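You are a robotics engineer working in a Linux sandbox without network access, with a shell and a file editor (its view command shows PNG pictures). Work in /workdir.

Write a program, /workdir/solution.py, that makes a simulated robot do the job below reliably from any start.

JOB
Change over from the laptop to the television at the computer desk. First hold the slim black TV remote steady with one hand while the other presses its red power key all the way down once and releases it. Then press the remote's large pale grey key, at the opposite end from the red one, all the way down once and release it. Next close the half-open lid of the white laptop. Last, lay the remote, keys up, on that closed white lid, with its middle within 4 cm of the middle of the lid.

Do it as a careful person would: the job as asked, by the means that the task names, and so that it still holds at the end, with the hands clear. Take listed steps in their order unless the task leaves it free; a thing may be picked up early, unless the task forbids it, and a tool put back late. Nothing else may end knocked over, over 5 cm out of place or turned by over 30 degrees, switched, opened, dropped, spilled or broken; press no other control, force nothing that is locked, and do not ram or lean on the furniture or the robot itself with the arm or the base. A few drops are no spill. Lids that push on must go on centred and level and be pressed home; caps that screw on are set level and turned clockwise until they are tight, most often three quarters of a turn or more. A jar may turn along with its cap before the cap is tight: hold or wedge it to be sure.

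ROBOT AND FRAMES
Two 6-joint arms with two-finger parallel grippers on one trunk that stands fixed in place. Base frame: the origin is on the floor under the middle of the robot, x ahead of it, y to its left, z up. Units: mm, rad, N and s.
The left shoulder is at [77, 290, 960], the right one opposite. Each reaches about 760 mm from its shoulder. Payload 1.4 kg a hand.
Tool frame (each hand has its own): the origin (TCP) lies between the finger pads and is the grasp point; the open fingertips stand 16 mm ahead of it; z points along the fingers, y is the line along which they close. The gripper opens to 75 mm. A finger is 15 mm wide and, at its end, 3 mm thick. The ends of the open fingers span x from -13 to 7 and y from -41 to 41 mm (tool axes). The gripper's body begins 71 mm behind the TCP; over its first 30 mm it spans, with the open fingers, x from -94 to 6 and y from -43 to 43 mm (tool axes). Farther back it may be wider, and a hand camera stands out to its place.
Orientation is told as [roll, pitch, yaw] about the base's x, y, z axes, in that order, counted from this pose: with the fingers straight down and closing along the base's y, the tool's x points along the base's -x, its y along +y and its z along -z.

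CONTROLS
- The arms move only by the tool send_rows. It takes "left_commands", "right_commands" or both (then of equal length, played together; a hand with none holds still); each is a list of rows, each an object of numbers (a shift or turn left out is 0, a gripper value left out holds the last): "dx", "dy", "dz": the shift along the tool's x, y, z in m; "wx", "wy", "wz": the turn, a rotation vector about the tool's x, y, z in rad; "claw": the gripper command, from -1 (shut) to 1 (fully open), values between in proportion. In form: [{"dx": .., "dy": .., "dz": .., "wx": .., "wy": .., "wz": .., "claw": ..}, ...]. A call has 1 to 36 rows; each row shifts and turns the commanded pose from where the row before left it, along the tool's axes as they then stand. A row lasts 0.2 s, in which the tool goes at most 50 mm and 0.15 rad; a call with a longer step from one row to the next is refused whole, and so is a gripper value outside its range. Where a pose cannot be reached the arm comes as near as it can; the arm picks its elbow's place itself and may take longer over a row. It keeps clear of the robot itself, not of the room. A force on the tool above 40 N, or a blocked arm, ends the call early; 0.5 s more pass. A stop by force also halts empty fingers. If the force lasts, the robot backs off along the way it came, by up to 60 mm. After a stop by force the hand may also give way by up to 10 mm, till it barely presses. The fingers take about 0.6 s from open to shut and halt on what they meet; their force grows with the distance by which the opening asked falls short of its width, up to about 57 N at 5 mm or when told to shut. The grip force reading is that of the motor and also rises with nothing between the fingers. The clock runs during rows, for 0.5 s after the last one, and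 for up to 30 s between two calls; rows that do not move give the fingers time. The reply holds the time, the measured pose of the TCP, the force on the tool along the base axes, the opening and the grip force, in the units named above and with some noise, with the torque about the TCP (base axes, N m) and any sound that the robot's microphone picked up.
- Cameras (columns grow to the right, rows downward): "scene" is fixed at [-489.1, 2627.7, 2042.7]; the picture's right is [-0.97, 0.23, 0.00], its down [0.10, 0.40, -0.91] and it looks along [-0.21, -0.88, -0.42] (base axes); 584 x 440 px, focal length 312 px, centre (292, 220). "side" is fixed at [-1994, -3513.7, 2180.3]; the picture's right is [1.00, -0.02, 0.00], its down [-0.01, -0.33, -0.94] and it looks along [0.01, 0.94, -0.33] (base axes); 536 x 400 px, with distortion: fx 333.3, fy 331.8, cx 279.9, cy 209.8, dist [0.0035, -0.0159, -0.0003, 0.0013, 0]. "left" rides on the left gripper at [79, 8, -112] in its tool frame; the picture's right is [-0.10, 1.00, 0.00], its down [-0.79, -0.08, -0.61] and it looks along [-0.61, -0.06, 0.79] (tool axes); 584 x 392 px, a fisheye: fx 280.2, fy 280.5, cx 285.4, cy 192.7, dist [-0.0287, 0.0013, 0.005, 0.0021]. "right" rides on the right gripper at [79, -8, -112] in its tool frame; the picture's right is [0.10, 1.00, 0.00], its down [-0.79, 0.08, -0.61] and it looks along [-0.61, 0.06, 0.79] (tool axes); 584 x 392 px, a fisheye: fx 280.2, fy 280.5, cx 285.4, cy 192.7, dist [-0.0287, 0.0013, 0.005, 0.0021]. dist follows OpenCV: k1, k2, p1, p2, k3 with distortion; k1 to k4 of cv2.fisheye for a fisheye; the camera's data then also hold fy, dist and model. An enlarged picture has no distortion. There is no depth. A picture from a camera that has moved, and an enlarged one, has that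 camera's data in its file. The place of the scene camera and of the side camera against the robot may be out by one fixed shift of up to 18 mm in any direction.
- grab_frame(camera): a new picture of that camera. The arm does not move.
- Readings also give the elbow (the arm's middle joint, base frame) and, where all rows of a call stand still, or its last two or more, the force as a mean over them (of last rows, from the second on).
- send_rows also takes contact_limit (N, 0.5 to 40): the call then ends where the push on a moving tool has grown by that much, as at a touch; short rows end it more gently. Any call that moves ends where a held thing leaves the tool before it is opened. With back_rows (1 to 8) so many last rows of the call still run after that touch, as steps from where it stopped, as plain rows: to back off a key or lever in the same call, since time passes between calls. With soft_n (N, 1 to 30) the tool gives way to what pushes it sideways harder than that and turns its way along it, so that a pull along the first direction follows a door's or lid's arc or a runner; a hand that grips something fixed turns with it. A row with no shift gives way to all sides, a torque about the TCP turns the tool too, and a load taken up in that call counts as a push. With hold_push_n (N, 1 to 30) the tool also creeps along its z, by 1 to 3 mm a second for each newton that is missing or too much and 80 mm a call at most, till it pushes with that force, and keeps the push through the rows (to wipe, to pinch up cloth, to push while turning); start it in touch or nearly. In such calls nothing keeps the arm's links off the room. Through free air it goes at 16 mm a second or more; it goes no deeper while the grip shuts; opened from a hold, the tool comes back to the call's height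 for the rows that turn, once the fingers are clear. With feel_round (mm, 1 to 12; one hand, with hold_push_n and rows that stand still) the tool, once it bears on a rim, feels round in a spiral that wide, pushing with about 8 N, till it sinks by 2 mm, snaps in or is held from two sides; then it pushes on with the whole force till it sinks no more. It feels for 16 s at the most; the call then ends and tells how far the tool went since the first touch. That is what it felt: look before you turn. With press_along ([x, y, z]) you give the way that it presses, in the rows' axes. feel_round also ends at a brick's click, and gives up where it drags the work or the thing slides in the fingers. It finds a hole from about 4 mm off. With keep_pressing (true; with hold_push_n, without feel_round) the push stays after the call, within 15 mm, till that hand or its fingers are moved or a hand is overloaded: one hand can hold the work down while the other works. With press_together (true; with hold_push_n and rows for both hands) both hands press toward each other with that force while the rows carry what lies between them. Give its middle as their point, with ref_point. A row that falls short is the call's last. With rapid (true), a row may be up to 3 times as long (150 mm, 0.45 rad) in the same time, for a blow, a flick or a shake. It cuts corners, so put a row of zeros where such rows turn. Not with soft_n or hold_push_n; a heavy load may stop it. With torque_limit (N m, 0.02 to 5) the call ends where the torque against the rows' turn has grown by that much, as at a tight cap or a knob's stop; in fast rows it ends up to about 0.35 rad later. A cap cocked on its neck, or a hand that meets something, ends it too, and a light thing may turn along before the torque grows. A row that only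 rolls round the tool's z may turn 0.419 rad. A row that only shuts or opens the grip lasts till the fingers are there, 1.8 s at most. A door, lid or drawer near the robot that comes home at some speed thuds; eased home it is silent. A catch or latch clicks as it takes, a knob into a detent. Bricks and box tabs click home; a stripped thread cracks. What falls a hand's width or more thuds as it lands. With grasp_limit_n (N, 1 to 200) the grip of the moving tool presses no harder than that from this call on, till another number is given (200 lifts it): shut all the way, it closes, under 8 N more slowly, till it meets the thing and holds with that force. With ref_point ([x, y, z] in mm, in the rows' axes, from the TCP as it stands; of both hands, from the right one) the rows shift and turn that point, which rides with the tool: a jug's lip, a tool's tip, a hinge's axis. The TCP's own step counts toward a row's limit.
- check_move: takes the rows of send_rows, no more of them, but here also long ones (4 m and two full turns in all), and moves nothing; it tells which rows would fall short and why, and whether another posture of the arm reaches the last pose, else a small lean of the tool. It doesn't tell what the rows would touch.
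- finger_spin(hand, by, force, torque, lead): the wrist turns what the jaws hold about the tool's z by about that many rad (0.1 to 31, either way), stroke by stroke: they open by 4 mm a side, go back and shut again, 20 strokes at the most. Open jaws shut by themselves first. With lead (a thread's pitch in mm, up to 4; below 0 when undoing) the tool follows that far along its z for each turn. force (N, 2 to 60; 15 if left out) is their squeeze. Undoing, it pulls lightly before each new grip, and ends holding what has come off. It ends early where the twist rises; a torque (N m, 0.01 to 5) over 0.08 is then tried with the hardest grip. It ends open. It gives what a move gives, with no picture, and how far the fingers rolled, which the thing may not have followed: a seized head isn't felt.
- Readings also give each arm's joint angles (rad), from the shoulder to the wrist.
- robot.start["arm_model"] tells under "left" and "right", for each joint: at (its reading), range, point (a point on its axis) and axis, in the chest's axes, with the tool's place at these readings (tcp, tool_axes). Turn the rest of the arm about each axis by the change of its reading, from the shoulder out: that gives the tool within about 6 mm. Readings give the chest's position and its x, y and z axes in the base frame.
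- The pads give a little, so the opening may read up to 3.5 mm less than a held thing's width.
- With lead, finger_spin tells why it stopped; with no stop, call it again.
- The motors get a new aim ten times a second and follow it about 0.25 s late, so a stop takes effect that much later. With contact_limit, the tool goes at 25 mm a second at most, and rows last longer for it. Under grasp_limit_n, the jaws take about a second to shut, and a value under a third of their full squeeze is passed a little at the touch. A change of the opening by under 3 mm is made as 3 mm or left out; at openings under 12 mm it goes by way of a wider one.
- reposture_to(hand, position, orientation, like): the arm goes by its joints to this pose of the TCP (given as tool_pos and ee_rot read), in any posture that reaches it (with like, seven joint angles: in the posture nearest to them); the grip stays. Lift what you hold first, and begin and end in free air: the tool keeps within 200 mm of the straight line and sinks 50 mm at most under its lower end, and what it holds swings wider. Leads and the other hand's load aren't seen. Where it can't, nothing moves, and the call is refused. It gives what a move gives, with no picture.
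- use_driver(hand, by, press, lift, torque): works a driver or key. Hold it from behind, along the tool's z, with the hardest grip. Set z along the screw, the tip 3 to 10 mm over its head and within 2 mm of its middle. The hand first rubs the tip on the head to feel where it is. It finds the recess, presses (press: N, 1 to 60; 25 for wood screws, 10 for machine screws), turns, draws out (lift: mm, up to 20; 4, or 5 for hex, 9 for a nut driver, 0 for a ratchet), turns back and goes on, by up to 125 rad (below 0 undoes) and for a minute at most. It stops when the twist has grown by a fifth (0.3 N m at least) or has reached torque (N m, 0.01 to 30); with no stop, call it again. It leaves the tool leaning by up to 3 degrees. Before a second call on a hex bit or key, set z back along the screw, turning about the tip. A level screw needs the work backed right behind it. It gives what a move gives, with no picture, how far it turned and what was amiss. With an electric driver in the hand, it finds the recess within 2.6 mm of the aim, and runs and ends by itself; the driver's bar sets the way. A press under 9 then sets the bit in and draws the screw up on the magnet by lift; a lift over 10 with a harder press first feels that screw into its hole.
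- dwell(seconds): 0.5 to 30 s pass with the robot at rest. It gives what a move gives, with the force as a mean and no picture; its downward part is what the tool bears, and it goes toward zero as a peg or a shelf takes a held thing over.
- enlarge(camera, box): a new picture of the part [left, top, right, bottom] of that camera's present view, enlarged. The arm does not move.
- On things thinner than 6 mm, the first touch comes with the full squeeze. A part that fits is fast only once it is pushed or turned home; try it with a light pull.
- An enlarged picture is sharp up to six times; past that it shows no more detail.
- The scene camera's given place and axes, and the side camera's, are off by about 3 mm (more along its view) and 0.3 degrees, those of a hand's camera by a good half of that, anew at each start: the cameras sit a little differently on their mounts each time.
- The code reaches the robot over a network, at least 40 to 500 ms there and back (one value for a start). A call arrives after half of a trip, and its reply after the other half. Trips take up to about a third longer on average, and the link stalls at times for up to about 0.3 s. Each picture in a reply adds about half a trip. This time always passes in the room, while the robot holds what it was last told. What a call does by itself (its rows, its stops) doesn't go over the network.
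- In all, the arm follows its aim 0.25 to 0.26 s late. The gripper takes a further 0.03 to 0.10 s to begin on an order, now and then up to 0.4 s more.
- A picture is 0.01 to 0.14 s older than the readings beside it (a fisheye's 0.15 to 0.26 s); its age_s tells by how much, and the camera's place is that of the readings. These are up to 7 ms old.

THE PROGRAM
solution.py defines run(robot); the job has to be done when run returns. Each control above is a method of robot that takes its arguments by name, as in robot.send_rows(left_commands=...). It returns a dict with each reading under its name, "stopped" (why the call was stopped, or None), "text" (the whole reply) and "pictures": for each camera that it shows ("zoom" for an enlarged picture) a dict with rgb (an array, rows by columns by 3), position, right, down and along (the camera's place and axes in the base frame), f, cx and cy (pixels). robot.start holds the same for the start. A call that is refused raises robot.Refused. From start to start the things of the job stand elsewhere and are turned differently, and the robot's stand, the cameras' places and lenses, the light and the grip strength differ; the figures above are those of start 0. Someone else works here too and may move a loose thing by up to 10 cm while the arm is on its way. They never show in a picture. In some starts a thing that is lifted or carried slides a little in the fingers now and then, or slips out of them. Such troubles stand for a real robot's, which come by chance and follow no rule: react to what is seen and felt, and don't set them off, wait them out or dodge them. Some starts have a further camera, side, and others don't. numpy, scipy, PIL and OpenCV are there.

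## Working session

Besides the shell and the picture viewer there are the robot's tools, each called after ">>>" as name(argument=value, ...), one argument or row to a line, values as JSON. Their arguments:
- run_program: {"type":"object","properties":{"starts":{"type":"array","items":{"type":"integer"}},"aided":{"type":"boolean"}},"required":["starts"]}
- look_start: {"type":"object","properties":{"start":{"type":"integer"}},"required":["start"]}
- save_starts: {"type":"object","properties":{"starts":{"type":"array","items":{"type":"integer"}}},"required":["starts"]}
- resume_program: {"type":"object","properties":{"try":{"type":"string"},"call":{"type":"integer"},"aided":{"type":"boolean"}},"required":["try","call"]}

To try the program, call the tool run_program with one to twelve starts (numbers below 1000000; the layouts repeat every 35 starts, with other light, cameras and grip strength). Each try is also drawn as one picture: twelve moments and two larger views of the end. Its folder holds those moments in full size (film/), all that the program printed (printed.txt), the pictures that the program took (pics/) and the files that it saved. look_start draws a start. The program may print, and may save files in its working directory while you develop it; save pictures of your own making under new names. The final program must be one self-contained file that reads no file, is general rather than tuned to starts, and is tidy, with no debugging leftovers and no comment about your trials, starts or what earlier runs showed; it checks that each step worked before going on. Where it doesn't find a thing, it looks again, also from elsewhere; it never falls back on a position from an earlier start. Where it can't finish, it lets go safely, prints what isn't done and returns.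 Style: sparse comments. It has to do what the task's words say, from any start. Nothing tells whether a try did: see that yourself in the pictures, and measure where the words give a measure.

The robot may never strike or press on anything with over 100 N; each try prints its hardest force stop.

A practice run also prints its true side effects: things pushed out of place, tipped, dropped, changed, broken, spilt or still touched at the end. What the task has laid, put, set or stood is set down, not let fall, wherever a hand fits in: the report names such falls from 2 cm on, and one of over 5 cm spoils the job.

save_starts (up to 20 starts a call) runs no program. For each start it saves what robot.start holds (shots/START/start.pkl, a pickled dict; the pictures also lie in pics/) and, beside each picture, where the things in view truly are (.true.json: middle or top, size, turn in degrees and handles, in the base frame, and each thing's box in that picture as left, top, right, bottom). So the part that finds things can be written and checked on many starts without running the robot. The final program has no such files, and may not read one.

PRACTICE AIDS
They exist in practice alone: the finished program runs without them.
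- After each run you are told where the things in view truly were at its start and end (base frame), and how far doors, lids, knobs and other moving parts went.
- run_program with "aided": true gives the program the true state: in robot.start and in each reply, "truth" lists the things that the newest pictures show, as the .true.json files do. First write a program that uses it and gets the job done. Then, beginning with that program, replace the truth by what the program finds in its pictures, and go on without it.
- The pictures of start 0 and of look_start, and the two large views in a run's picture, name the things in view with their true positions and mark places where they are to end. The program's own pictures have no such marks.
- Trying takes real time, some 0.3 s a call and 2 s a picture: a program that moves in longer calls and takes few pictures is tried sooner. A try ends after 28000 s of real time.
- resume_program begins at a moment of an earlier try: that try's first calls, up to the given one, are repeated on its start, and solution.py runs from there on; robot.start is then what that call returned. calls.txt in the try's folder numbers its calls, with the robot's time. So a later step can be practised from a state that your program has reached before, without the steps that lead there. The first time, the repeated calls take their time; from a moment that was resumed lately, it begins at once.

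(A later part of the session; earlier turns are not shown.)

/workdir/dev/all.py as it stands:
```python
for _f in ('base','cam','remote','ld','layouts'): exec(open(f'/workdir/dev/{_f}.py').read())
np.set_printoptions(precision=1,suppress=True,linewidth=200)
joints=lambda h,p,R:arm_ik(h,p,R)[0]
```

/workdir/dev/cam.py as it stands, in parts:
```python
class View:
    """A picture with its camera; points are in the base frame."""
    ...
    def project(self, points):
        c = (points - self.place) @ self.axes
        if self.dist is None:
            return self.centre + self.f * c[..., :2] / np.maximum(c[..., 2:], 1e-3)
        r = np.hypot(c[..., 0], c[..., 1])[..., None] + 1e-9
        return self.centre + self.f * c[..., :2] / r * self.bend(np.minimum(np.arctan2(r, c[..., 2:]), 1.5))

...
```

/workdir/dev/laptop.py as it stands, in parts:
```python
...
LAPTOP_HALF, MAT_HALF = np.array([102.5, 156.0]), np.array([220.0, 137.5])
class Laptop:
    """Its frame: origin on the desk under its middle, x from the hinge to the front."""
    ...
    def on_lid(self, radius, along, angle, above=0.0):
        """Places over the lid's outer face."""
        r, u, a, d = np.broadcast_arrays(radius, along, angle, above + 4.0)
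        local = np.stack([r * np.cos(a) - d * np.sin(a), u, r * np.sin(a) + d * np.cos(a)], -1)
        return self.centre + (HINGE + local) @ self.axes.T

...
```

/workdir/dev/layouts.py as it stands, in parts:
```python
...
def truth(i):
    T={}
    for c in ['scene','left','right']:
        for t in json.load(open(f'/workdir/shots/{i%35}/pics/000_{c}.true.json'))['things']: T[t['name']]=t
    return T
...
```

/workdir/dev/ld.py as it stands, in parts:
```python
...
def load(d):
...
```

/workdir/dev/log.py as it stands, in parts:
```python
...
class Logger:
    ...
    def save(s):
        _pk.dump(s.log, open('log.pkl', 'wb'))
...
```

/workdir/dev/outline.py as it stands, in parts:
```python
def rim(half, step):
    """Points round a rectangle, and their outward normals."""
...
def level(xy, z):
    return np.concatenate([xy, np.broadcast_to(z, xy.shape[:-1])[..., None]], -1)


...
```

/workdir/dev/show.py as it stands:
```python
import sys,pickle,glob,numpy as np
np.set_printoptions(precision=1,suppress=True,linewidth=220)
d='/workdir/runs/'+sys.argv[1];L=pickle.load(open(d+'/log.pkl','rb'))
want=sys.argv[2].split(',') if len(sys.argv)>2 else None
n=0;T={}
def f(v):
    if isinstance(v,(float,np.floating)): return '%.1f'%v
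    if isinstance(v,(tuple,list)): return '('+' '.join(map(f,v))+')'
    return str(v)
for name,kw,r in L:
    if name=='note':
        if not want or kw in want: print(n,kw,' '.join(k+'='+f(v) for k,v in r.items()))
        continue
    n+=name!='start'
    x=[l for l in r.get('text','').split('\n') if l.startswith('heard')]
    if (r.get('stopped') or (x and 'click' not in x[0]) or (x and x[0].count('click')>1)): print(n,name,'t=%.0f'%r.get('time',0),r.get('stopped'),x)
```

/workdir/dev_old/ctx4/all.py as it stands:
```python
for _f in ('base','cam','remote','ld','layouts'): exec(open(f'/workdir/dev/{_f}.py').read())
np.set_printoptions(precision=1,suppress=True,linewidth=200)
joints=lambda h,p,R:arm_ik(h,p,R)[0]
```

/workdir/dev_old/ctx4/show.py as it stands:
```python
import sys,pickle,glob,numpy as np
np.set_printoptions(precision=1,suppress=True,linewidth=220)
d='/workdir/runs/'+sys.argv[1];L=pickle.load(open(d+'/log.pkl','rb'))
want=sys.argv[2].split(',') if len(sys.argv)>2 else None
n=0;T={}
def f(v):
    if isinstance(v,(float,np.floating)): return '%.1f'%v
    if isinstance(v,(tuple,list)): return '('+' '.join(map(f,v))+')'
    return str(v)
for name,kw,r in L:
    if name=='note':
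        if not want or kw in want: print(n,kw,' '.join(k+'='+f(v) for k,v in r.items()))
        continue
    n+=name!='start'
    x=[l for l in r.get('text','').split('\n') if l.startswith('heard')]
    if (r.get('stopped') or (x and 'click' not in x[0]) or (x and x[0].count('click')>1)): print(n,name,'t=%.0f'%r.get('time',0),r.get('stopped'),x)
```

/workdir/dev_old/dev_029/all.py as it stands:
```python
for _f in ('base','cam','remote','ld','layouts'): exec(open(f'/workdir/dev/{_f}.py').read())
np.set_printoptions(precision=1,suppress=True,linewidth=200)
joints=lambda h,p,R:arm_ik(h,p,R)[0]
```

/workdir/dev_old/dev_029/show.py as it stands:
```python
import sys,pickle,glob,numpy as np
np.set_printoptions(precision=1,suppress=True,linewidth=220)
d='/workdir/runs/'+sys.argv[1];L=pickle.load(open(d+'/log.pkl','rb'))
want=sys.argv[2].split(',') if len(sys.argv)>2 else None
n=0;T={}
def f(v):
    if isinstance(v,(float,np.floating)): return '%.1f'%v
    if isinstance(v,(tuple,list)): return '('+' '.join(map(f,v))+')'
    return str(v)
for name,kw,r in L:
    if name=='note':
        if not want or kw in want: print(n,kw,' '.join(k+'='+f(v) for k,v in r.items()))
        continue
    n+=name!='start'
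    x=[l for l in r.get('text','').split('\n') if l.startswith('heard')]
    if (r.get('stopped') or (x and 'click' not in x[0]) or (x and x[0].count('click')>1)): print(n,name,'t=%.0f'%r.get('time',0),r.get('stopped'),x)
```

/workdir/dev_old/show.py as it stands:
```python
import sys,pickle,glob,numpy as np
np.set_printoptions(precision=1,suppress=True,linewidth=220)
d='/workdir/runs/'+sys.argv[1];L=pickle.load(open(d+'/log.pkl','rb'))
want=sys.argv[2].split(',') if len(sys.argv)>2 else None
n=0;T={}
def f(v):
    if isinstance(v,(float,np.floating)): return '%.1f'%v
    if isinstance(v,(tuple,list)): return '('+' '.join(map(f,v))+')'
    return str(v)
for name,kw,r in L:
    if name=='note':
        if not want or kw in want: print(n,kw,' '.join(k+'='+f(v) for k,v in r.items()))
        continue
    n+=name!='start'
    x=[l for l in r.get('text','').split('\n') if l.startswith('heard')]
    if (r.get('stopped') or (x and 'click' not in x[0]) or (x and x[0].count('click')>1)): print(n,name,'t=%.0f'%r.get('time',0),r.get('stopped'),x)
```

>>> run_program(
  starts=[95,96,98,99,100,101,102,103,104,108,117,126],
)

```text
start 95: the program ran to its end; ended at 297 s after 163 calls; force stops 0; side effects: none; picture: runs/031_start95/film.png
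truly, at the start (base frame, mm): tv remote middle [500.0, -155.0, 751.0], turned 122.0 degrees; badge press middle [-4030.0, -160.0, 895.0], turned 90.0 degrees; tv remote power key middle [452.0, -184.0, 760.0], slid to -0.0 (shut 0.0, open 2.0); white laptop lid middle [531.0, 162.0, 823.0], turned to 44.7 degrees (shut 0.0, open 110.0); white laptop middle [504.0, 176.0, 745.0], turned -108.0 degrees; earbud case middle [510.0, 440.0, 760.0], turned -70.0 degrees
truly, at the end (base frame, mm): tv remote middle [509.0, 183.0, 765.0], turned 146.0 degrees; badge press middle [-4030.0, -160.0, 895.0], turned 90.0 degrees; tv remote power key middle [478.0, 137.0, 775.0], slid to -0.0 (shut 0.0, open 2.0); tv remote source key middle [540.0, 229.0, 775.0], slid to -0.0 (shut 0.0, open 2.0); white laptop lid middle [503.0, 171.0, 754.0], turned to -0.0 degrees (shut 0.0, open 110.0); white laptop middle [504.0, 176.0, 745.0], turned -108.0 degrees; earbud case middle [510.0, 440.0, 760.0], turned -70.0 degrees; cracker middle [564.0, 450.0, 765.0], turned -74.0 degrees
truly, parts that move: tv remote power key slides from 0 (shut) to 2 (open) mm: -0 at the start, -0 to 2 on the way, -0 at the end; white laptop lid turns from 0 (shut) to 110 (open) degrees: 44.7 at the start, -0 to 44.7 on the way, -0 at the end; tv remote source key slides from 0 (shut) to 2 (open) mm: -0 at the start, -0 to 2 on the way, -0 at the end

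start 96: the program ran to its end; ended at 311 s after 167 calls; force stops 0; side effects: none; picture: runs/031_start96/film.png
truly, at the start (base frame, mm): tv remote middle [292.0, -101.0, 751.0], turned 45.0 degrees; tv remote power key middle [253.0, -61.0, 760.0], slid to -0.0 (shut 0.0, open 2.0); tv remote source key middle [331.0, -140.0, 760.0], slid to -0.0 (shut 0.0, open 2.0); white laptop lid middle [563.0, 135.0, 823.0], turned to 44.7 degrees (shut 0.0, open 110.0); white laptop middle [536.0, 120.0, 745.0], turned -51.0 degrees; black bottle cap middle [421.0, -269.0, 981.0], turned -45.0 degrees; clear sports bottle middle [421.0, -269.0, 856.0], turned -45.0 degrees; grey mouse pad middle [306.0, -218.0, 741.0], turned -48.0 degrees; computer mouse middle [269.0, -269.0, 760.0], turned -45.0 degrees; black charger middle [496.0, -298.0, 756.0], turned -35.0 degrees; tied charging lead middle [591.0, -308.0, 751.0], turned 41.0 degrees; small grey cup middle [491.0, -421.0, 765.0], turned -45.0 degrees; monitor middle [740.0, -121.0, 943.0], turned -133.0 degrees
truly, at the end (base frame, mm): tv remote middle [539.0, 119.0, 765.0], turned 160.0 degrees; tv remote power key middle [520.0, 66.0, 775.0], slid to -0.0 (shut 0.0, open 2.0); tv remote source key middle [558.0, 171.0, 775.0], slid to -0.0 (shut 0.0, open 2.0); white laptop lid middle [539.0, 117.0, 754.0], turned to -0.0 degrees (shut 0.0, open 110.0); white laptop middle [536.0, 120.0, 745.0], turned -51.0 degrees; black bottle cap middle [421.0, -269.0, 981.0], turned -45.0 degrees; clear sports bottle middle [421.0, -269.0, 856.0], turned -45.0 degrees; computer mouse middle [269.0, -269.0, 760.0], turned -45.0 degrees; grey mouse pad middle [306.0, -219.0, 741.0],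 turned -47.0 degrees; black charger middle [496.0, -299.0, 756.0], turned -35.0 degrees; small grey cup middle [491.0, -421.0, 765.0], turned -45.0 degrees; crumpled tissue middle [290.0, -597.0, 746.0], its own corners [[189.0, -529.0, 744.0], [252.0, -709.0, 740.0], [393.0, -662.0, 742.0], [327.0, -484.0, 750.0]], 97% lying open
truly, parts that move: tv remote power key slides from 0 (shut) to 2 (open) mm: -0 at the start, -0 to 2 on the way, -0 at the end; tv remote source key slides from 0 (shut) to 2 (open) mm: -0 at the start, -0 to 2 on the way, -0 at the end; white laptop lid turns from 0 (shut) to 110 (open) degrees: 44.7 at the start, -0 to 44.7 on the way, -0 at the end; monitor power key slides from 0 (shut) to 2 (open) mm: -0 at the start, -0 to -0 on the way, -0 at the end

start 98: the program ran to its end; ended at 377 s after 168 calls; force stops 0; side effects: none; picture: runs/031_start98/film.png
truly, at the start (base frame, mm): tv remote middle [502.0, -113.0, 751.0], turned 123.0 degrees; badge press middle [-4080.0, -160.0, 895.0], turned 90.0 degrees; tv remote power key middle [455.0, -144.0, 760.0], slid to -0.0 (shut 0.0, open 2.0); white laptop lid middle [511.0, 150.0, 823.0], turned to 44.7 degrees (shut 0.0, open 110.0); white laptop middle [481.0, 157.0, 745.0], turned -94.0 degrees; earbud case middle [460.0, 440.0, 760.0], turned -70.0 degrees; computer mouse middle [580.0, -250.0, 760.0], turned 0.0 degrees; cracker middle [514.0, 450.0, 765.0], turned -74.0 degrees
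truly, at the end (base frame, mm): tv remote middle [479.0, 157.0, 765.0], turned -160.0 degrees; badge press middle [-4080.0, -160.0, 895.0], turned 90.0 degrees; tv remote power key middle [498.0, 105.0, 775.0], slid to -0.0 (shut 0.0, open 2.0); tv remote source key middle [460.0, 209.0, 775.0], slid to -0.0 (shut 0.0, open 2.0); white laptop lid middle [481.0, 152.0, 754.0], turned to -0.0 degrees (shut 0.0, open 110.0); white laptop middle [481.0, 157.0, 745.0], turned -94.0 degrees; earbud case middle [460.0, 440.0, 760.0], turned -70.0 degrees; cracker middle [514.0, 450.0, 765.0], turned -74.0 degrees; cracker middle [514.0, 450.0, 757.0], turned -76.0 degrees; cracker middle [514.0, 450.0, 748.0], turned -78.0 degrees; cracker tray middle [513.0, 455.0, 752.0], turned -78.0 degrees; black bottle cap middle [688.0, -142.0, 981.0], turned 0.0 degrees; computer mouse middle [580.0, -250.0, 760.0], turned 0.0 degrees
truly, parts that move: tv remote power key slides from 0 (shut) to 2 (open) mm: -0 at the start, -0 to 2 on the way, -0 at the end; white laptop lid turns from 0 (shut) to 110 (open) degrees: 44.7 at the start, -0 to 44.7 on the way, -0 at the end; tv remote source key slides from 0 (shut) to 2 (open) mm: -0 at the start, -0 to 2 on the way, -0 at the end

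start 99: the program ran to its end; ended at 318 s after 152 calls; force stops 0; side effects: none; picture: runs/031_start99/film.png
truly, at the start (base frame, mm): tv remote middle [418.0, -117.0, 751.0], turned 85.0 degrees; badge press middle [-4080.0, -210.0, 895.0], turned 90.0 degrees; tv remote power key middle [362.0, -112.0, 760.0], slid to -0.0 (shut 0.0, open 2.0); tv remote source key middle [473.0, -122.0, 760.0], slid to -0.0 (shut 0.0, open 2.0); white laptop lid middle [512.0, 134.0, 823.0], turned to 44.7 degrees (shut 0.0, open 110.0); white laptop middle [481.0, 134.0, 745.0], turned -81.0 degrees; earbud case middle [460.0, 390.0, 760.0], turned -70.0 degrees; cracker middle [514.0, 400.0, 765.0], turned -74.0 degrees; cracker middle [514.0, 400.0, 757.0], turned -76.0 degrees; cracker middle [514.0, 400.0, 748.0], turned -78.0 degrees; cracker tray middle [513.0, 405.0, 752.0], turned -78.0 degrees; computer mouse middle [580.0, -300.0, 760.0], turned 0.0 degrees
truly, at the end (base frame, mm): tv remote middle [479.0, 131.0, 765.0], turned 178.0 degrees; badge press middle [-4080.0, -210.0, 895.0], turned 90.0 degrees; tv remote power key middle [477.0, 75.0, 775.0], slid to -0.0 (shut 0.0, open 2.0); tv remote source key middle [481.0, 186.0, 775.0], slid to -0.0 (shut 0.0, open 2.0); white laptop lid middle [482.0, 129.0, 754.0], turned to -0.0 degrees (shut 0.0, open 110.0); white laptop middle [481.0, 134.0, 745.0], turned -81.0 degrees; earbud case middle [460.0, 390.0, 760.0], turned -70.0 degrees; cracker middle [514.0, 400.0, 765.0], turned -74.0 degrees; cracker middle [514.0, 400.0, 757.0], turned -76.0 degrees; cracker middle [514.0, 400.0, 748.0], turned -78.0 degrees; cracker tray middle [513.0, 405.0, 752.0], turned -78.0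 degrees; cracker middle [489.0, 517.0, 754.0], turned -78.0 degrees; black bottle cap middle [688.0, -192.0, 981.0], turned 0.0 degrees
truly, parts that move: tv remote power key slides from 0 (shut) to 2 (open) mm: -0 at the start, -0 to 2 on the way, -0 at the end; tv remote source key slides from 0 (shut) to 2 (open) mm: -0 at the start, -0 to 2 on the way, -0 at the end; white laptop lid turns from 0 (shut) to 110 (open) degrees: 44.7 at the start, -0 to 44.7 on the way, -0 at the end

start 100: the program ran to its end; ended at 331 s after 158 calls; force stops 0; side effects: none; picture: runs/031_start100/film.png
truly, at the start (base frame, mm): tv remote middle [540.0, -102.0, 751.0], turned 92.0 degrees; badge press middle [-4030.0, -160.0, 895.0], turned 90.0 degrees; white laptop lid middle [520.0, 160.0, 823.0], turned to 44.7 degrees (shut 0.0, open 110.0); white laptop middle [550.0, 157.0, 745.0], turned 93.0 degrees
truly, at the end (base frame, mm): tv remote middle [546.0, 162.0, 765.0], turned 157.0 degrees; badge press middle [-4030.0, -160.0, 895.0], turned 90.0 degrees; tv remote power key middle [524.0, 110.0, 775.0], slid to -0.0 (shut 0.0, open 2.0); tv remote source key middle [567.0, 212.0, 775.0], slid to -0.0 (shut 0.0, open 2.0); white laptop lid middle [549.0, 162.0, 754.0], turned to -0.0 degrees (shut 0.0, open 110.0); white laptop middle [550.0, 157.0, 745.0], turned 93.0 degrees; earbud case middle [510.0, 440.0, 760.0], turned -70.0 degrees; cracker middle [564.0, 450.0, 765.0], turned -74.0 degrees
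truly, parts that move: white laptop lid turns from 0 (shut) to 110 (open) degrees: 44.7 at the start, -0 to 44.7 on the way, -0 at the end; tv remote power key slides from 0 (shut) to 2 (open) mm: -0 at the start, -0 to 2 on the way, -0 at the end; tv remote source key slides from 0 (shut) to 2 (open) mm: -0 at the start, -0 to 2 on the way, -0 at the end

start 101: the program ran to its end; ended at 320 s after 165 calls; force stops 0; side effects: none; picture: runs/031_start101/film.png
truly, at the start (base frame, mm): tv remote middle [514.0, -140.0, 751.0], turned 94.0 degrees; badge press middle [-4030.0, -210.0, 895.0], turned 90.0 degrees; tv remote power key middle [458.0, -143.0, 760.0], slid to -0.0 (shut 0.0, open 2.0); white laptop lid middle [547.0, 136.0, 823.0], turned to 44.7 degrees (shut 0.0, open 110.0); white laptop middle [516.0, 139.0, 745.0], turned -86.0 degrees; earbud case middle [510.0, 390.0, 760.0], turned -70.0 degrees; cracker middle [564.0, 400.0, 765.0], turned -74.0 degrees; cracker middle [564.0, 400.0, 757.0], turned -76.0 degrees; cracker middle [564.0, 400.0, 748.0], turned -78.0 degrees; cracker tray middle [563.0, 405.0, 752.0], turned -78.0 degrees
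truly, at the end (base frame, mm): tv remote middle [516.0, 141.0, 765.0], turned 153.0 degrees; badge press middle [-4030.0, -210.0, 895.0], turned 90.0 degrees; tv remote power key middle [491.0, 90.0, 775.0], slid to -0.0 (shut 0.0, open 2.0); tv remote source key middle [541.0, 190.0, 775.0], slid to -0.0 (shut 0.0, open 2.0); white laptop lid middle [517.0, 134.0, 754.0], turned to -0.0 degrees (shut 0.0, open 110.0); white laptop middle [516.0, 139.0, 745.0], turned -86.0 degrees; earbud case middle [510.0, 390.0, 760.0], turned -70.0 degrees; cracker middle [564.0, 400.0, 765.0], turned -74.0 degrees; cracker middle [564.0, 400.0, 757.0], turned -76.0 degrees
truly, parts that move: tv remote power key slides from 0 (shut) to 2 (open) mm: -0 at the start, -0 to 2 on the way, -0 at the end; white laptop lid turns from 0 (shut) to 110 (open) degrees: 44.7 at the start, -0 to 44.7 on the way, -0 at the end; tv remote source key slides from 0 (shut) to 2 (open) mm: -0 at the start, -0 to 2 on the way, -0 at the end

start 102: the program ran to its end; ended at 319 s after 160 calls; force stops 0; side effects: none; picture: runs/031_start102/film.png
truly, at the start (base frame, mm): tv remote middle [489.0, -131.0, 751.0], turned 70.0 degrees; badge press middle [-4030.0, -160.0, 895.0], turned 90.0 degrees; tv remote power key middle [437.0, -111.0, 760.0], slid to -0.0 (shut 0.0, open 2.0); white laptop lid middle [482.0, 147.0, 823.0], turned to 44.7 degrees (shut 0.0, open 110.0); white laptop middle [512.0, 154.0, 745.0], turned 112.0 degrees; earbud case middle [510.0, 440.0, 760.0], turned -70.0 degrees
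truly, at the end (base frame, mm): tv remote middle [509.0, 155.0, 765.0], turned -179.0 degrees; badge press middle [-4030.0, -160.0, 895.0], turned 90.0 degrees; tv remote power key middle [510.0, 99.0, 775.0], slid to -0.0 (shut 0.0, open 2.0); tv remote source key middle [508.0, 210.0, 775.0], slid to -0.0 (shut 0.0, open 2.0); white laptop lid middle [510.0, 158.0, 754.0], turned to -0.0 degrees (shut 0.0, open 110.0); white laptop middle [512.0, 154.0, 745.0], turned 112.0 degrees; earbud case middle [510.0, 440.0, 760.0], turned -70.0 degrees; cracker middle [564.0, 450.0, 765.0], turned -74.0 degrees; cracker middle [564.0, 450.0, 757.0], turned -76.0 degrees
truly, parts that move: tv remote power key slides from 0 (shut) to 2 (open) mm: -0 at the start, -0 to 2 on the way, -0 at the end; white laptop lid turns from 0 (shut) to 110 (open) degrees: 44.7 at the start, -0 to 44.7 on the way, -0 at the end; tv remote source key slides from 0 (shut) to 2 (open) mm: -0 at the start, -0 to 2 on the way, -0 at the end

start 103: the program ran to its end; ended at 577 s after 191 calls; force stops 0; side effects: none; picture: runs/031_start103/film.png
truly, at the start (base frame, mm): tv remote middle [480.0, -212.0, 751.0], turned 27.0 degrees; badge press middle [-4080.0, -210.0, 895.0], turned 90.0 degrees; white laptop lid middle [531.0, 101.0, 823.0], turned to 44.7 degrees (shut 0.0, open 110.0); white laptop middle [501.0, 105.0, 745.0], turned -89.0 degrees; earbud case middle [460.0, 390.0, 760.0], turned -70.0 degrees; computer mouse middle [580.0, -300.0, 760.0], turned 0.0 degrees
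truly, at the end (base frame, mm): tv remote middle [422.0, -253.0, 751.0], turned -162.0 degrees; badge press middle [-4080.0, -210.0, 895.0], turned 90.0 degrees; tv remote power key middle [439.0, -307.0, 760.0], slid to -0.0 (shut 0.0, open 2.0); tv remote source key middle [405.0, -201.0, 760.0], slid to -0.0 (shut 0.0, open 2.0); white laptop lid middle [521.0, 97.0, 803.0], turned to 29.9 degrees (shut 0.0, open 110.0); white laptop middle [506.0, 102.0, 745.0], turned -88.0 degrees; earbud case middle [460.0, 390.0, 760.0], turned -70.0 degrees; cracker middle [514.0, 400.0, 765.0], turned -74.0 degrees; cracker middle [514.0, 400.0, 757.0], turned -76.0 degrees; cracker tray middle [513.0, 405.0, 752.0], turned -78.0 degrees; black bottle cap middle [688.0, -192.0, 981.0], turned 0.0 degrees; cracker middle [489.0, 517.0, 754.0], turned -78.0 degrees; computer mouse middle [580.0, -300.0, 760.0], turned 0.0 degrees
truly, parts that move: white laptop lid turns from 0 (shut) to 110 (open) degrees: 44.7 at the start, 29.9 to 44.7 on the way, 29.9 at the end; tv remote power key slides from 0 (shut) to 2 (open) mm: -0 at the start, -0 to 2 on the way, -0 at the end; tv remote source key slides from 0 (shut) to 2 (open) mm: -0 at the start, -0 to 2 on the way, -0 at the end
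Not done: close the lid, lay the remote on the lid (the lid is not shut).

start 104: the program ran to its end; ended at 329 s after 164 calls; force stops 0; side effects: none; picture: runs/031_start104/film.png
truly, at the start (base frame, mm): tv remote middle [457.0, -160.0, 751.0], turned 47.0 degrees; badge press middle [-4080.0, -210.0, 895.0], turned 90.0 degrees; tv remote power key middle [416.0, -122.0, 760.0], slid to -0.0 (shut 0.0, open 2.0); tv remote source key middle [497.0, -198.0, 760.0], slid to -0.0 (shut 0.0, open 2.0); white laptop lid middle [513.0, 112.0, 823.0], turned to 44.7 degrees (shut 0.0, open 110.0); white laptop middle [542.0, 103.0, 745.0], turned 83.0 degrees; earbud case middle [460.0, 390.0, 760.0], turned -70.0 degrees; cracker middle [514.0, 400.0, 765.0], turned -74.0 degrees; cracker middle [514.0, 400.0, 757.0], turned -76.0 degrees; cracker middle [514.0, 400.0, 748.0], turned -78.0 degrees; cracker tray middle [513.0, 405.0, 752.0], turned -78.0 degrees; computer mouse middle [580.0, -300.0, 760.0], turned 0.0 degrees
truly, at the end (base frame, mm): tv remote middle [538.0, 109.0, 765.0], turned 178.0 degrees; badge press middle [-4080.0, -210.0, 895.0], turned 90.0 degrees; tv remote power key middle [536.0, 53.0, 775.0], slid to -0.0 (shut 0.0, open 2.0); tv remote source key middle [541.0, 164.0, 775.0], slid to -0.0 (shut 0.0, open 2.0); white laptop lid middle [542.0, 108.0, 754.0], turned to -0.0 degrees (shut 0.0, open 110.0); white laptop middle [542.0, 103.0, 745.0], turned 83.0 degrees; earbud case middle [460.0, 390.0, 760.0], turned -70.0 degrees; cracker middle [514.0, 400.0, 765.0], turned -74.0 degrees; cracker middle [514.0, 400.0, 757.0], turned -76.0 degrees; cracker middle [514.0, 400.0, 748.0],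 turned -78.0 degrees; cracker tray middle [513.0, 405.0, 752.0], turned -78.0 degrees; black bottle cap middle [688.0, -192.0, 981.0], turned 0.0 degrees; cracker middle [489.0, 517.0, 754.0], turned -78.0 degrees; computer mouse middle [580.0, -300.0, 760.0], turned 0.0 degrees
truly, parts that move: tv remote power key slides from 0 (shut) to 2 (open) mm: -0 at the start, -0 to 2 on the way, -0 at the end; tv remote source key slides from 0 (shut) to 2 (open) mm: -0 at the start, -0 to 2 on the way, -0 at the end; white laptop lid turns from 0 (shut) to 110 (open) degrees: 44.7 at the start, -0 to 44.7 on the way, -0 at the end

start 108: the program ran to its end; ended at 377 s after 189 calls; force stops 0; side effects: none; picture: runs/031_start108/film.png
truly, at the start (base frame, mm): tv remote middle [562.0, -156.0, 751.0], turned 102.0 degrees; badge press middle [-3980.0, -210.0, 895.0], turned 90.0 degrees; white laptop lid middle [598.0, 75.0, 823.0], turned to 44.7 degrees (shut 0.0, open 110.0); white laptop middle [579.0, 99.0, 745.0], turned -131.0 degrees; earbud case middle [560.0, 390.0, 760.0], turned -70.0 degrees
truly, at the end (base frame, mm): tv remote middle [563.0, 90.0, 765.0], turned -68.0 degrees; badge press middle [-3980.0, -210.0, 895.0], turned 90.0 degrees; tv remote power key middle [615.0, 111.0, 775.0], slid to -0.0 (shut 0.0, open 2.0); tv remote source key middle [512.0, 69.0, 775.0], slid to -0.0 (shut 0.0, open 2.0); white laptop lid middle [576.0, 95.0, 754.0], turned to -0.0 degrees (shut 0.0, open 110.0); white laptop middle [579.0, 99.0, 745.0], turned -131.0 degrees; earbud case middle [560.0, 390.0, 760.0], turned -70.0 degrees
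truly, parts that move: white laptop lid turns from 0 (shut) to 110 (open) degrees: 44.7 at the start, -0 to 44.7 on the way, -0 at the end; tv remote power key slides from 0 (shut) to 2 (open) mm: -0 at the start, -0 to 2 on the way, -0 at the end; tv remote source key slides from 0 (shut) to 2 (open) mm: -0 at the start, -0 to 2 on the way, -0 at the end; monitor power key slides from 0 (shut) to 2 (open) mm: -0 at the start, -0 to -0 on the way, -0 at the end

start 117: the program ran to its end; ended at 400 s after 222 calls; force stops 0; side effects: none; picture: runs/031_start117/film.png
truly, at the start (base frame, mm): tv remote middle [620.0, -111.0, 751.0], turned 116.0 degrees; badge press middle [-3930.0, -160.0, 895.0], turned 90.0 degrees; white laptop lid middle [610.0, 159.0, 823.0], turned to 44.7 degrees (shut 0.0, open 110.0); white laptop middle [623.0, 131.0, 745.0], turned 33.0 degrees
truly, at the end (base frame, mm): tv remote middle [620.0, 131.0, 765.0], turned -141.0 degrees; badge press middle [-3930.0, -160.0, 895.0], turned 90.0 degrees; tv remote power key middle [656.0, 88.0, 775.0], slid to -0.0 (shut 0.0, open 2.0); tv remote source key middle [585.0, 174.0, 775.0], slid to -0.0 (shut 0.0, open 2.0); white laptop lid middle [627.0, 134.0, 754.0], turned to -0.0 degrees (shut 0.0, open 110.0); white laptop middle [623.0, 131.0, 745.0], turned 34.0 degrees
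truly, parts that move: white laptop lid turns from 0 (shut) to 110 (open) degrees: 44.7 at the start, -0 to 44.7 on the way, -0 at the end; tv remote power key slides from 0 (shut) to 2 (open) mm: -0 at the start, -0 to 2 on the way, -0 at the end; tv remote source key slides from 0 (shut) to 2 (open) mm: -0 at the start, -0 to 2 on the way, -0 at the end; monitor power key slides from 0 (shut) to 2 (open) mm: -0 at the start, -0 to -0 on the way, -0 at the end

start 126: the program ran to its end; ended at 355 s after 197 calls; force stops 0; side effects: none; picture: runs/031_start126/film.png
truly, at the start (base frame, mm): tv remote middle [548.0, -179.0, 751.0], turned 88.0 degrees; badge press middle [-4030.0, -210.0, 895.0], turned 90.0 degrees; white laptop lid middle [536.0, 89.0, 823.0], turned to 44.7 degrees (shut 0.0, open 110.0); white laptop middle [509.0, 103.0, 745.0], turned -108.0 degrees; earbud case middle [510.0, 390.0, 760.0], turned -70.0 degrees; cracker middle [564.0, 400.0, 765.0], turned -74.0 degrees; cracker middle [564.0, 400.0, 757.0], turned -76.0 degrees; cracker middle [564.0, 400.0, 748.0], turned -78.0 degrees
truly, at the end (base frame, mm): tv remote middle [511.0, 100.0, 765.0], turned -88.0 degrees; badge press middle [-4030.0, -210.0, 895.0], turned 90.0 degrees; tv remote power key middle [567.0, 102.0, 775.0], slid to -0.0 (shut 0.0, open 2.0); tv remote source key middle [457.0, 99.0, 775.0], slid to -0.0 (shut 0.0, open 2.0); white laptop lid middle [508.0, 98.0, 754.0], turned to -0.0 degrees (shut 0.0, open 110.0); white laptop middle [509.0, 103.0, 745.0], turned -108.0 degrees; earbud case middle [510.0, 390.0, 760.0], turned -70.0 degrees; cracker middle [564.0, 400.0, 765.0], turned -74.0 degrees; cracker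 middle [564.0, 400.0, 757.0], turned -76.0 degrees
truly, parts that move: white laptop lid turns from 0 (shut) to 110 (open) degrees: 44.7 at the start, -0 to 44.7 on the way, -0 at the end; tv remote power key slides from 0 (shut) to 2 (open) mm: -0 at the start, -0 to 2 on the way, -0 at the end; tv remote source key slides from 0 (shut) to 2 (open) mm: -0 at the start, -0 to 2 on the way, -0 at the end; monitor power key slides from 0 (shut) to 2 (open) mm: -0 at the start, -0 to -0 on the way, -0 at the end
```

```bash
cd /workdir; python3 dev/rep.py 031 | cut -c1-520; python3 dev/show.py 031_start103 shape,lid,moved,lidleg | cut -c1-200
```

```text
031_start100 Pr10 Pl01 ? key35@8/378 (1 0 -3) x1 key47@8/394 (2 -1 -3) x1 lidl mv4/91% [115 thud] off409 layr off2 | m45 b53 l42 a31 
031_start101 Pr10 Pl01 ? key36@8/424 (-1 -3 -4) x1 key31@8/407 (1 -1 -5) x1 lidl mv6/73% off356 layr off2 | m40 b51 l27 a34 
031_start102 Pr10 Pl01 ? key32@8/371 (-1 -0 -4) x1 key47@8/400 (1 1 -6) x1 lidl mv6/88% off359 layl off1 | m45 b78 l34 a26 
031_start103 Pr10 ? Pr10 Pl01 ? key33@8/383 (-0 0 -3) x1 key47@8/361 (1 -1 -3) x1 lidl mv5/62% lidl mv44/67% lidl lidl lidl | m36 b71 l14 a24 Not done: close the lid, lay the remote on the lid (the lid is not shut).
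031_start104 Pr10 Pl01 ? key31@7/340 (0 -1 -3) x1 key40@8/386 (2 -2 -4) x1 lidl mv7/89% [117 thud] off311 layl off6 | m44 b55 l25 a28 
031_start108 mat60% Pr10 Pr10 Pl01 ? key28@17/513 (-0 1 -2) x1 key45@8/462 (-0 -2 -2) x1 lidr mv12/77% off271 layr ? ? ? ? off20 | m38 b73 l21 a29 
031_start117 ? ? ? Pr10 Pr10 Pr10 Pl01 ? key42@27/548 (0 1 -4) x1 key35@8/500 (0 -1 -3) x1 lidl mv4/85% [158 thud] off295 layr ? [179 STOP stopped in row 3 (right hand): the held ] off296 layl ? ? ? ? ? ? off2 | m15 b82 l22 a29 
031_start126 Pr10 Pl01 ? ? ? Pr10 Pl01 ? key30@8/441 (1 1 -5) x1 key47@8/386 (-0 -0 -6) x1 lidl mv8/75% off305 layr off7 | m21 b77 l19 a19 
031_start95 Pr10 Pl01 ? key32@8/382 (-1 -0 -4) x1 key47@8/410 (2 -2 -5) x1 lidl mv3/66% [119 thud] off388 layr ? off4 | m41 b62 l25 a32 
031_start96 ? ? ? Pr10 Pr10 Pl01 ? key35@8/209 (-1 0 -1) x1 ? key47@8/315 (-1 1 -1) x1 lidl mv5/68% ? off369 layl off7 | m15 b58 l70 a34 
031_start98 laptop61% Pr10 [36 STOP stopped in row 5 (right hand): the held ] Pr10 Pl01 ? key36@8/387 (0 0 0) x1 key47@8/374 (1 -1 -0) x1 lidl mv5/60% off371 layl ? ? ? off2 | m34 b38 l34 a37 
031_start99 mat61% Pr10 Pl01 ? key31@8/348 (-0 0 -2) x1 key30@8/391 (0 0 -2) x1 lidl mv6/74% off323 layl off5 | m73 b93 l9 a30 50l:lid9(row34/37,b28) 51l:lid9(row0/4,b28) 
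16 shape name=mat pose=[ 578.5 -224.5   -0. ] share=66.8
20 shape name=laptop pose=[498.7 112.1   0.    0.8] share=68.7
119 shape name=laptop pose=[500.5 111.5   0.    0.8] share=68.3
119 lid hand=left worth=32.1 u=0 r=165
122 moved far=5.3 share=62.4
124 lidleg height=30.5 at=[ 5.1 -5.6 30.5] f=(2.8 -0.5 8.3)
125 lidleg height=29.9 at=[ 5.1 -7.  29.9] f=(0.9 -1.1 10.0)
126 lidleg height=28.7 at=[ 5.2 -9.1 28.7] f=(-0.9 0.7 12.9)
127 lidleg height=26.6 at=[  5.9 -10.3  26.6] f=(0.2 0.2 14.9)
128 lidleg height=26.7 at=[  5.5 -12.3  26.7] f=(-9.2 2.4 17.2)
129 lidleg height=25.9 at=[  6.5 -14.4  25.9] f=(-5.8 2.9 19.7)
130 lidleg height=25.1 at=[  6.4 -16.5  25.1] f=(-8.6 3.6 22.4)
131 lidleg height=24.3 at=[  8.6 -20.8  24.3] f=(-5.6 2.2 25.9)
137 shape name=laptop pose=[505.8 109.7   0.1   0.5] share=68.0
137 lid hand=left worth=34.8 u=0 r=165
140 moved far=44.5 share=67.1
145 shape name=laptop pose=[504.9 114.    0.    0.7] share=68.5
145 lid hand=left worth=37.2 u=0 r=165
149 lidleg height=19.5 at=[ 9.7 -1.4 19.5] f=(0.0 0.3 3.4)
150 lidleg height=15.0 at=[13.9 -2.4 15. ] f=(-0.9 -0.9 5.1)
151 lidleg height=9.4 at=[20.  -2.7  9.4] f=(1.8 -0.6 4.6)
152 lidleg height=3.7 at=[25.4 -4.7  3.7] f=(-5.2 2.8 5.4)
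153 lidleg height=-0.8 at=[30.6 -5.1 -0.8] f=(-3.8 0.6 5.6)
154 lidleg height=-6.0 at=[36.  -6.4 -6. ] f=(-2.0 1.0 7.6)
155 lidleg height=-10.6 at=[ 40.4  -7.6 -10.6] f=(-1.9 1.0 8.1)
161 shape name=laptop pose=[508.3 107.5   0.    1. ] share=68.6
161 lid hand=left worth=38.8 u=0 r=165
166 lidleg height=18.1 at=[ 8.9  0.  18.1] f=(5.9 -2.2 3.0)
167 lidleg height=13.1 at=[14.6  0.5 13.1] f=(-0.2 0.4 4.3)
168 lidleg height=8.8 at=[19.3 -0.7  8.8] f=(2.0 -0.9 5.2)
169 lidleg height=4.5 at=[24.3 -2.   4.5] f=(1.6 0.3 6.5)
170 lidleg height=-0.2 at=[29.  -3.1 -0.2] f=(-1.6 0.4 7.4)
171 lidleg height=-5.7 at=[35.6 -4.5 -5.7] f=(4.3 -1.8 7.6)
172 lidleg height=-11.5 at=[ 40.5  -6.4 -11.5] f=(2.7 -0.4 7.8)
178 shape name=laptop pose=[506.  113.2   0.1   0.5] share=70.2
178 lid hand=left worth=41.1 u=50 r=165
182 lidleg height=18.8 at=[ 8.8  2.4 18.8] f=(1.8 -0.8 2.5)
183 lidleg height=13.4 at=[14.9  1.1 13.4] f=(-4.2 0.4 4.7)
184 lidleg height=8.1 at=[21.1 -0.9  8.1] f=(-0.8 0.0 4.0)
185 lidleg height=2.6 at=[28.4 -2.3  2.6] f=(-3.0 0.8 4.4)
186 lidleg height=-1.0 at=[32.5 -3.7 -1. ] f=(0.0 -0.2 6.0)
187 lidleg height=-5.5 at=[38.2 -4.7 -5.5] f=(-1.7 1.8 6.9)
188 lidleg height=-13.8 at=[ 43.8  -5.2 -13.8] f=(-1.8 0.4 6.3)
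```

```bash
cd /workdir && cat dev/views.py; cat > tmp/lapshow.py <<'EOF'
import sys,pickle,glob,os
for _f in ('base','cam','remote','laptop','outline','layouts'): exec(open(f'/workdir/dev/{_f}.py').read())
from PIL import Image
np.set_printoptions(precision=2,suppress=True,linewidth=200)
def fits(run):
    """(call, pose, share, [View, View]) for each laptop fit"""
    d='/workdir/runs/'+run;L=pickle.load(open(d+'/log.pkl','rb'));n=0;V=[];out=[];pic=None
    for name,kw,r in L:
        if name=='note':
            if kw=='view' and pic is not None: V.append((pic,r));pic=None
            if kw=='shape' and r['name']=='laptop':
                vs=[]
                for p,v in V[-2:]:
                    w=View(dict(p,rgb=np.array(Image.open(d+'/pics/'+os.path.basename(p['file'])).convert('RGB'))));w.place,w.axes=v['place'],v['axes'];vs.append(w)
                out.append((n,r['pose'],r['share'],vs))
            continue
        n+=name!='start'
        pic=r['pics'][kw['camera']] if name=='grab_frame' else None
    return out
def true_pose(s):
    T=truth(s);l=T['white laptop'];f=np.array(l['centre'])-T['white laptop lid']['pivot'];return np.r_[l['centre'][:2],math.atan2(f[1],f[0]),0.78]
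def draw(v,poses,k=2):
    im=cv2.resize(v.rgb,None,fx=k,fy=k,interpolation=cv2.INTER_CUBIC)
    for pose,col in poses:
        lap=Laptop(*pose);pts,_=rim(LAPTOP_HALF,14)
        for P in (lap.centre+level(pts,6.0)@lap.axes.T,lap.on_lid(pts[:,0]+101,pts[:,1],lap.angle,-3)):
            for u in v.project(P): cv2.circle(im,tuple(((u+.5)*k).astype(int).tolist()),1,col,-1)
    return im
if __name__=='__main__':
    n,pose,share,vs=fits(sys.argv[1])[int(sys.argv[2])];t=true_pose(int(sys.argv[1].split('start')[1]));print(pose,t)
    rows=[np.concatenate([draw(v,P)[:520,130:1040] for v in vs],1) for P in ([],[(pose,(255,0,0)),(t,(0,255,0))])]
    Image.fromarray(np.concatenate(rows)).save('/workdir/tmp/m.png')
EOF
python3 tmp/lapshow.py 031_start103 1
```

```text
exec(open('/workdir/dev/all.py').read())
def views(d,kind):
    """(View as placed, reply, note, file, call number) of a run's pictures"""
    L=load(d);out=[];n=0;T={}
    for i,(name,kw,r) in enumerate(L):
        if name=='note': continue
        n+=name!='start'
        for t in r.get('truth') or []: T[t['name']]=t
        if name==kind and i+1<len(L) and L[i+1][1]=='view':
            p=list(r['pics'].values())[0];v=View(pic(p));nt=L[i+1][2];v.place,v.axes=nt['place'],nt['axes']
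            out.append((v,dict(T),nt,p['file'],n))
    return outTraceback (most recent call last):
  File "/workdir/tmp/lapshow.py", line 30, in <module>
    n,pose,share,vs=fits(sys.argv[1])[int(sys.argv[2])];t=true_pose(int(sys.argv[1].split('start')[1]));print(pose,t)
                    ~~~~^^^^^^^^^^^^^
  File "/workdir/tmp/lapshow.py", line 14, in fits
    w=View(dict(p,rgb=np.array(Image.open(d+'/pics/'+os.path.basename(p['file'])).convert('RGB'))));w.place,w.axes=v['place'],v['axes'];vs.append(w)
                                                                      ~^^^^^^^^
KeyError: 'file'
```

View /workdir/tmp/m.png

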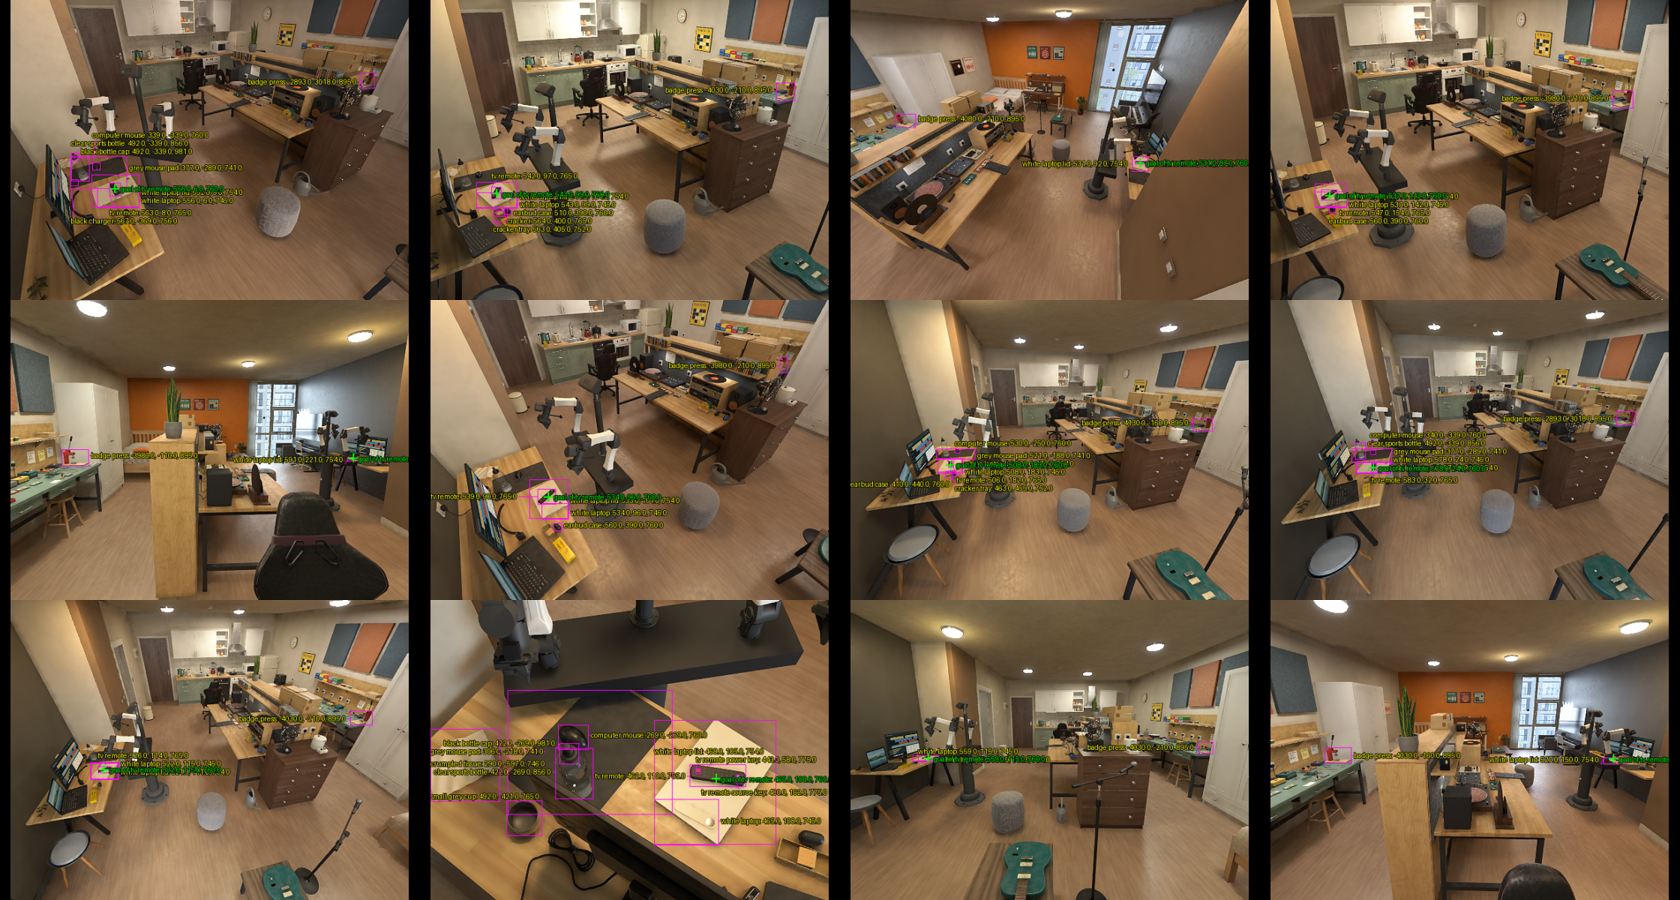

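```bash
cd /workdir && cat dev/ld.py; sed -i "s#    d='/workdir/runs/'+run;L=pickle.load(open(d+'/log.pkl','rb'))#    d='/workdir/runs/'+run;L=load(d)#; s#'outline','layouts')#'outline','layouts','ld')#" tmp/lapshow.py; python3 tmp/lapshow.py 031_start103 1
```

```text
import pickle,glob,cv2,numpy as np,os
def load(d):
    if not os.path.isdir(d): d=glob.glob(f'/workdir/runs/{d}*')[0]
    L=pickle.load(open(d+'/log.pkl','rb'))
    F=sorted(glob.glob(d+'/pics/*.png'),key=lambda f:int(os.path.basename(f).split('_')[0]))
    first=[f for f in F if os.path.basename(f).startswith('000_')];F=[f for f in F if f not in first]
    for n,kw,r in L:
        if n=='note': continue
        for c,p in r['pics'].items():
            f=[x for x in first if c in os.path.basename(x)][0] if n=='start' else F.pop(0)
            assert c in os.path.basename(f),(c,f)
            p['file']=f
    return L
def pic(p):
    p=dict(p);p['rgb']=cv2.imread(p['file'])[:,:,::-1].copy();return p
[500.51 111.47   0.04   0.81] [501.   105.    -3.12   0.78]
```

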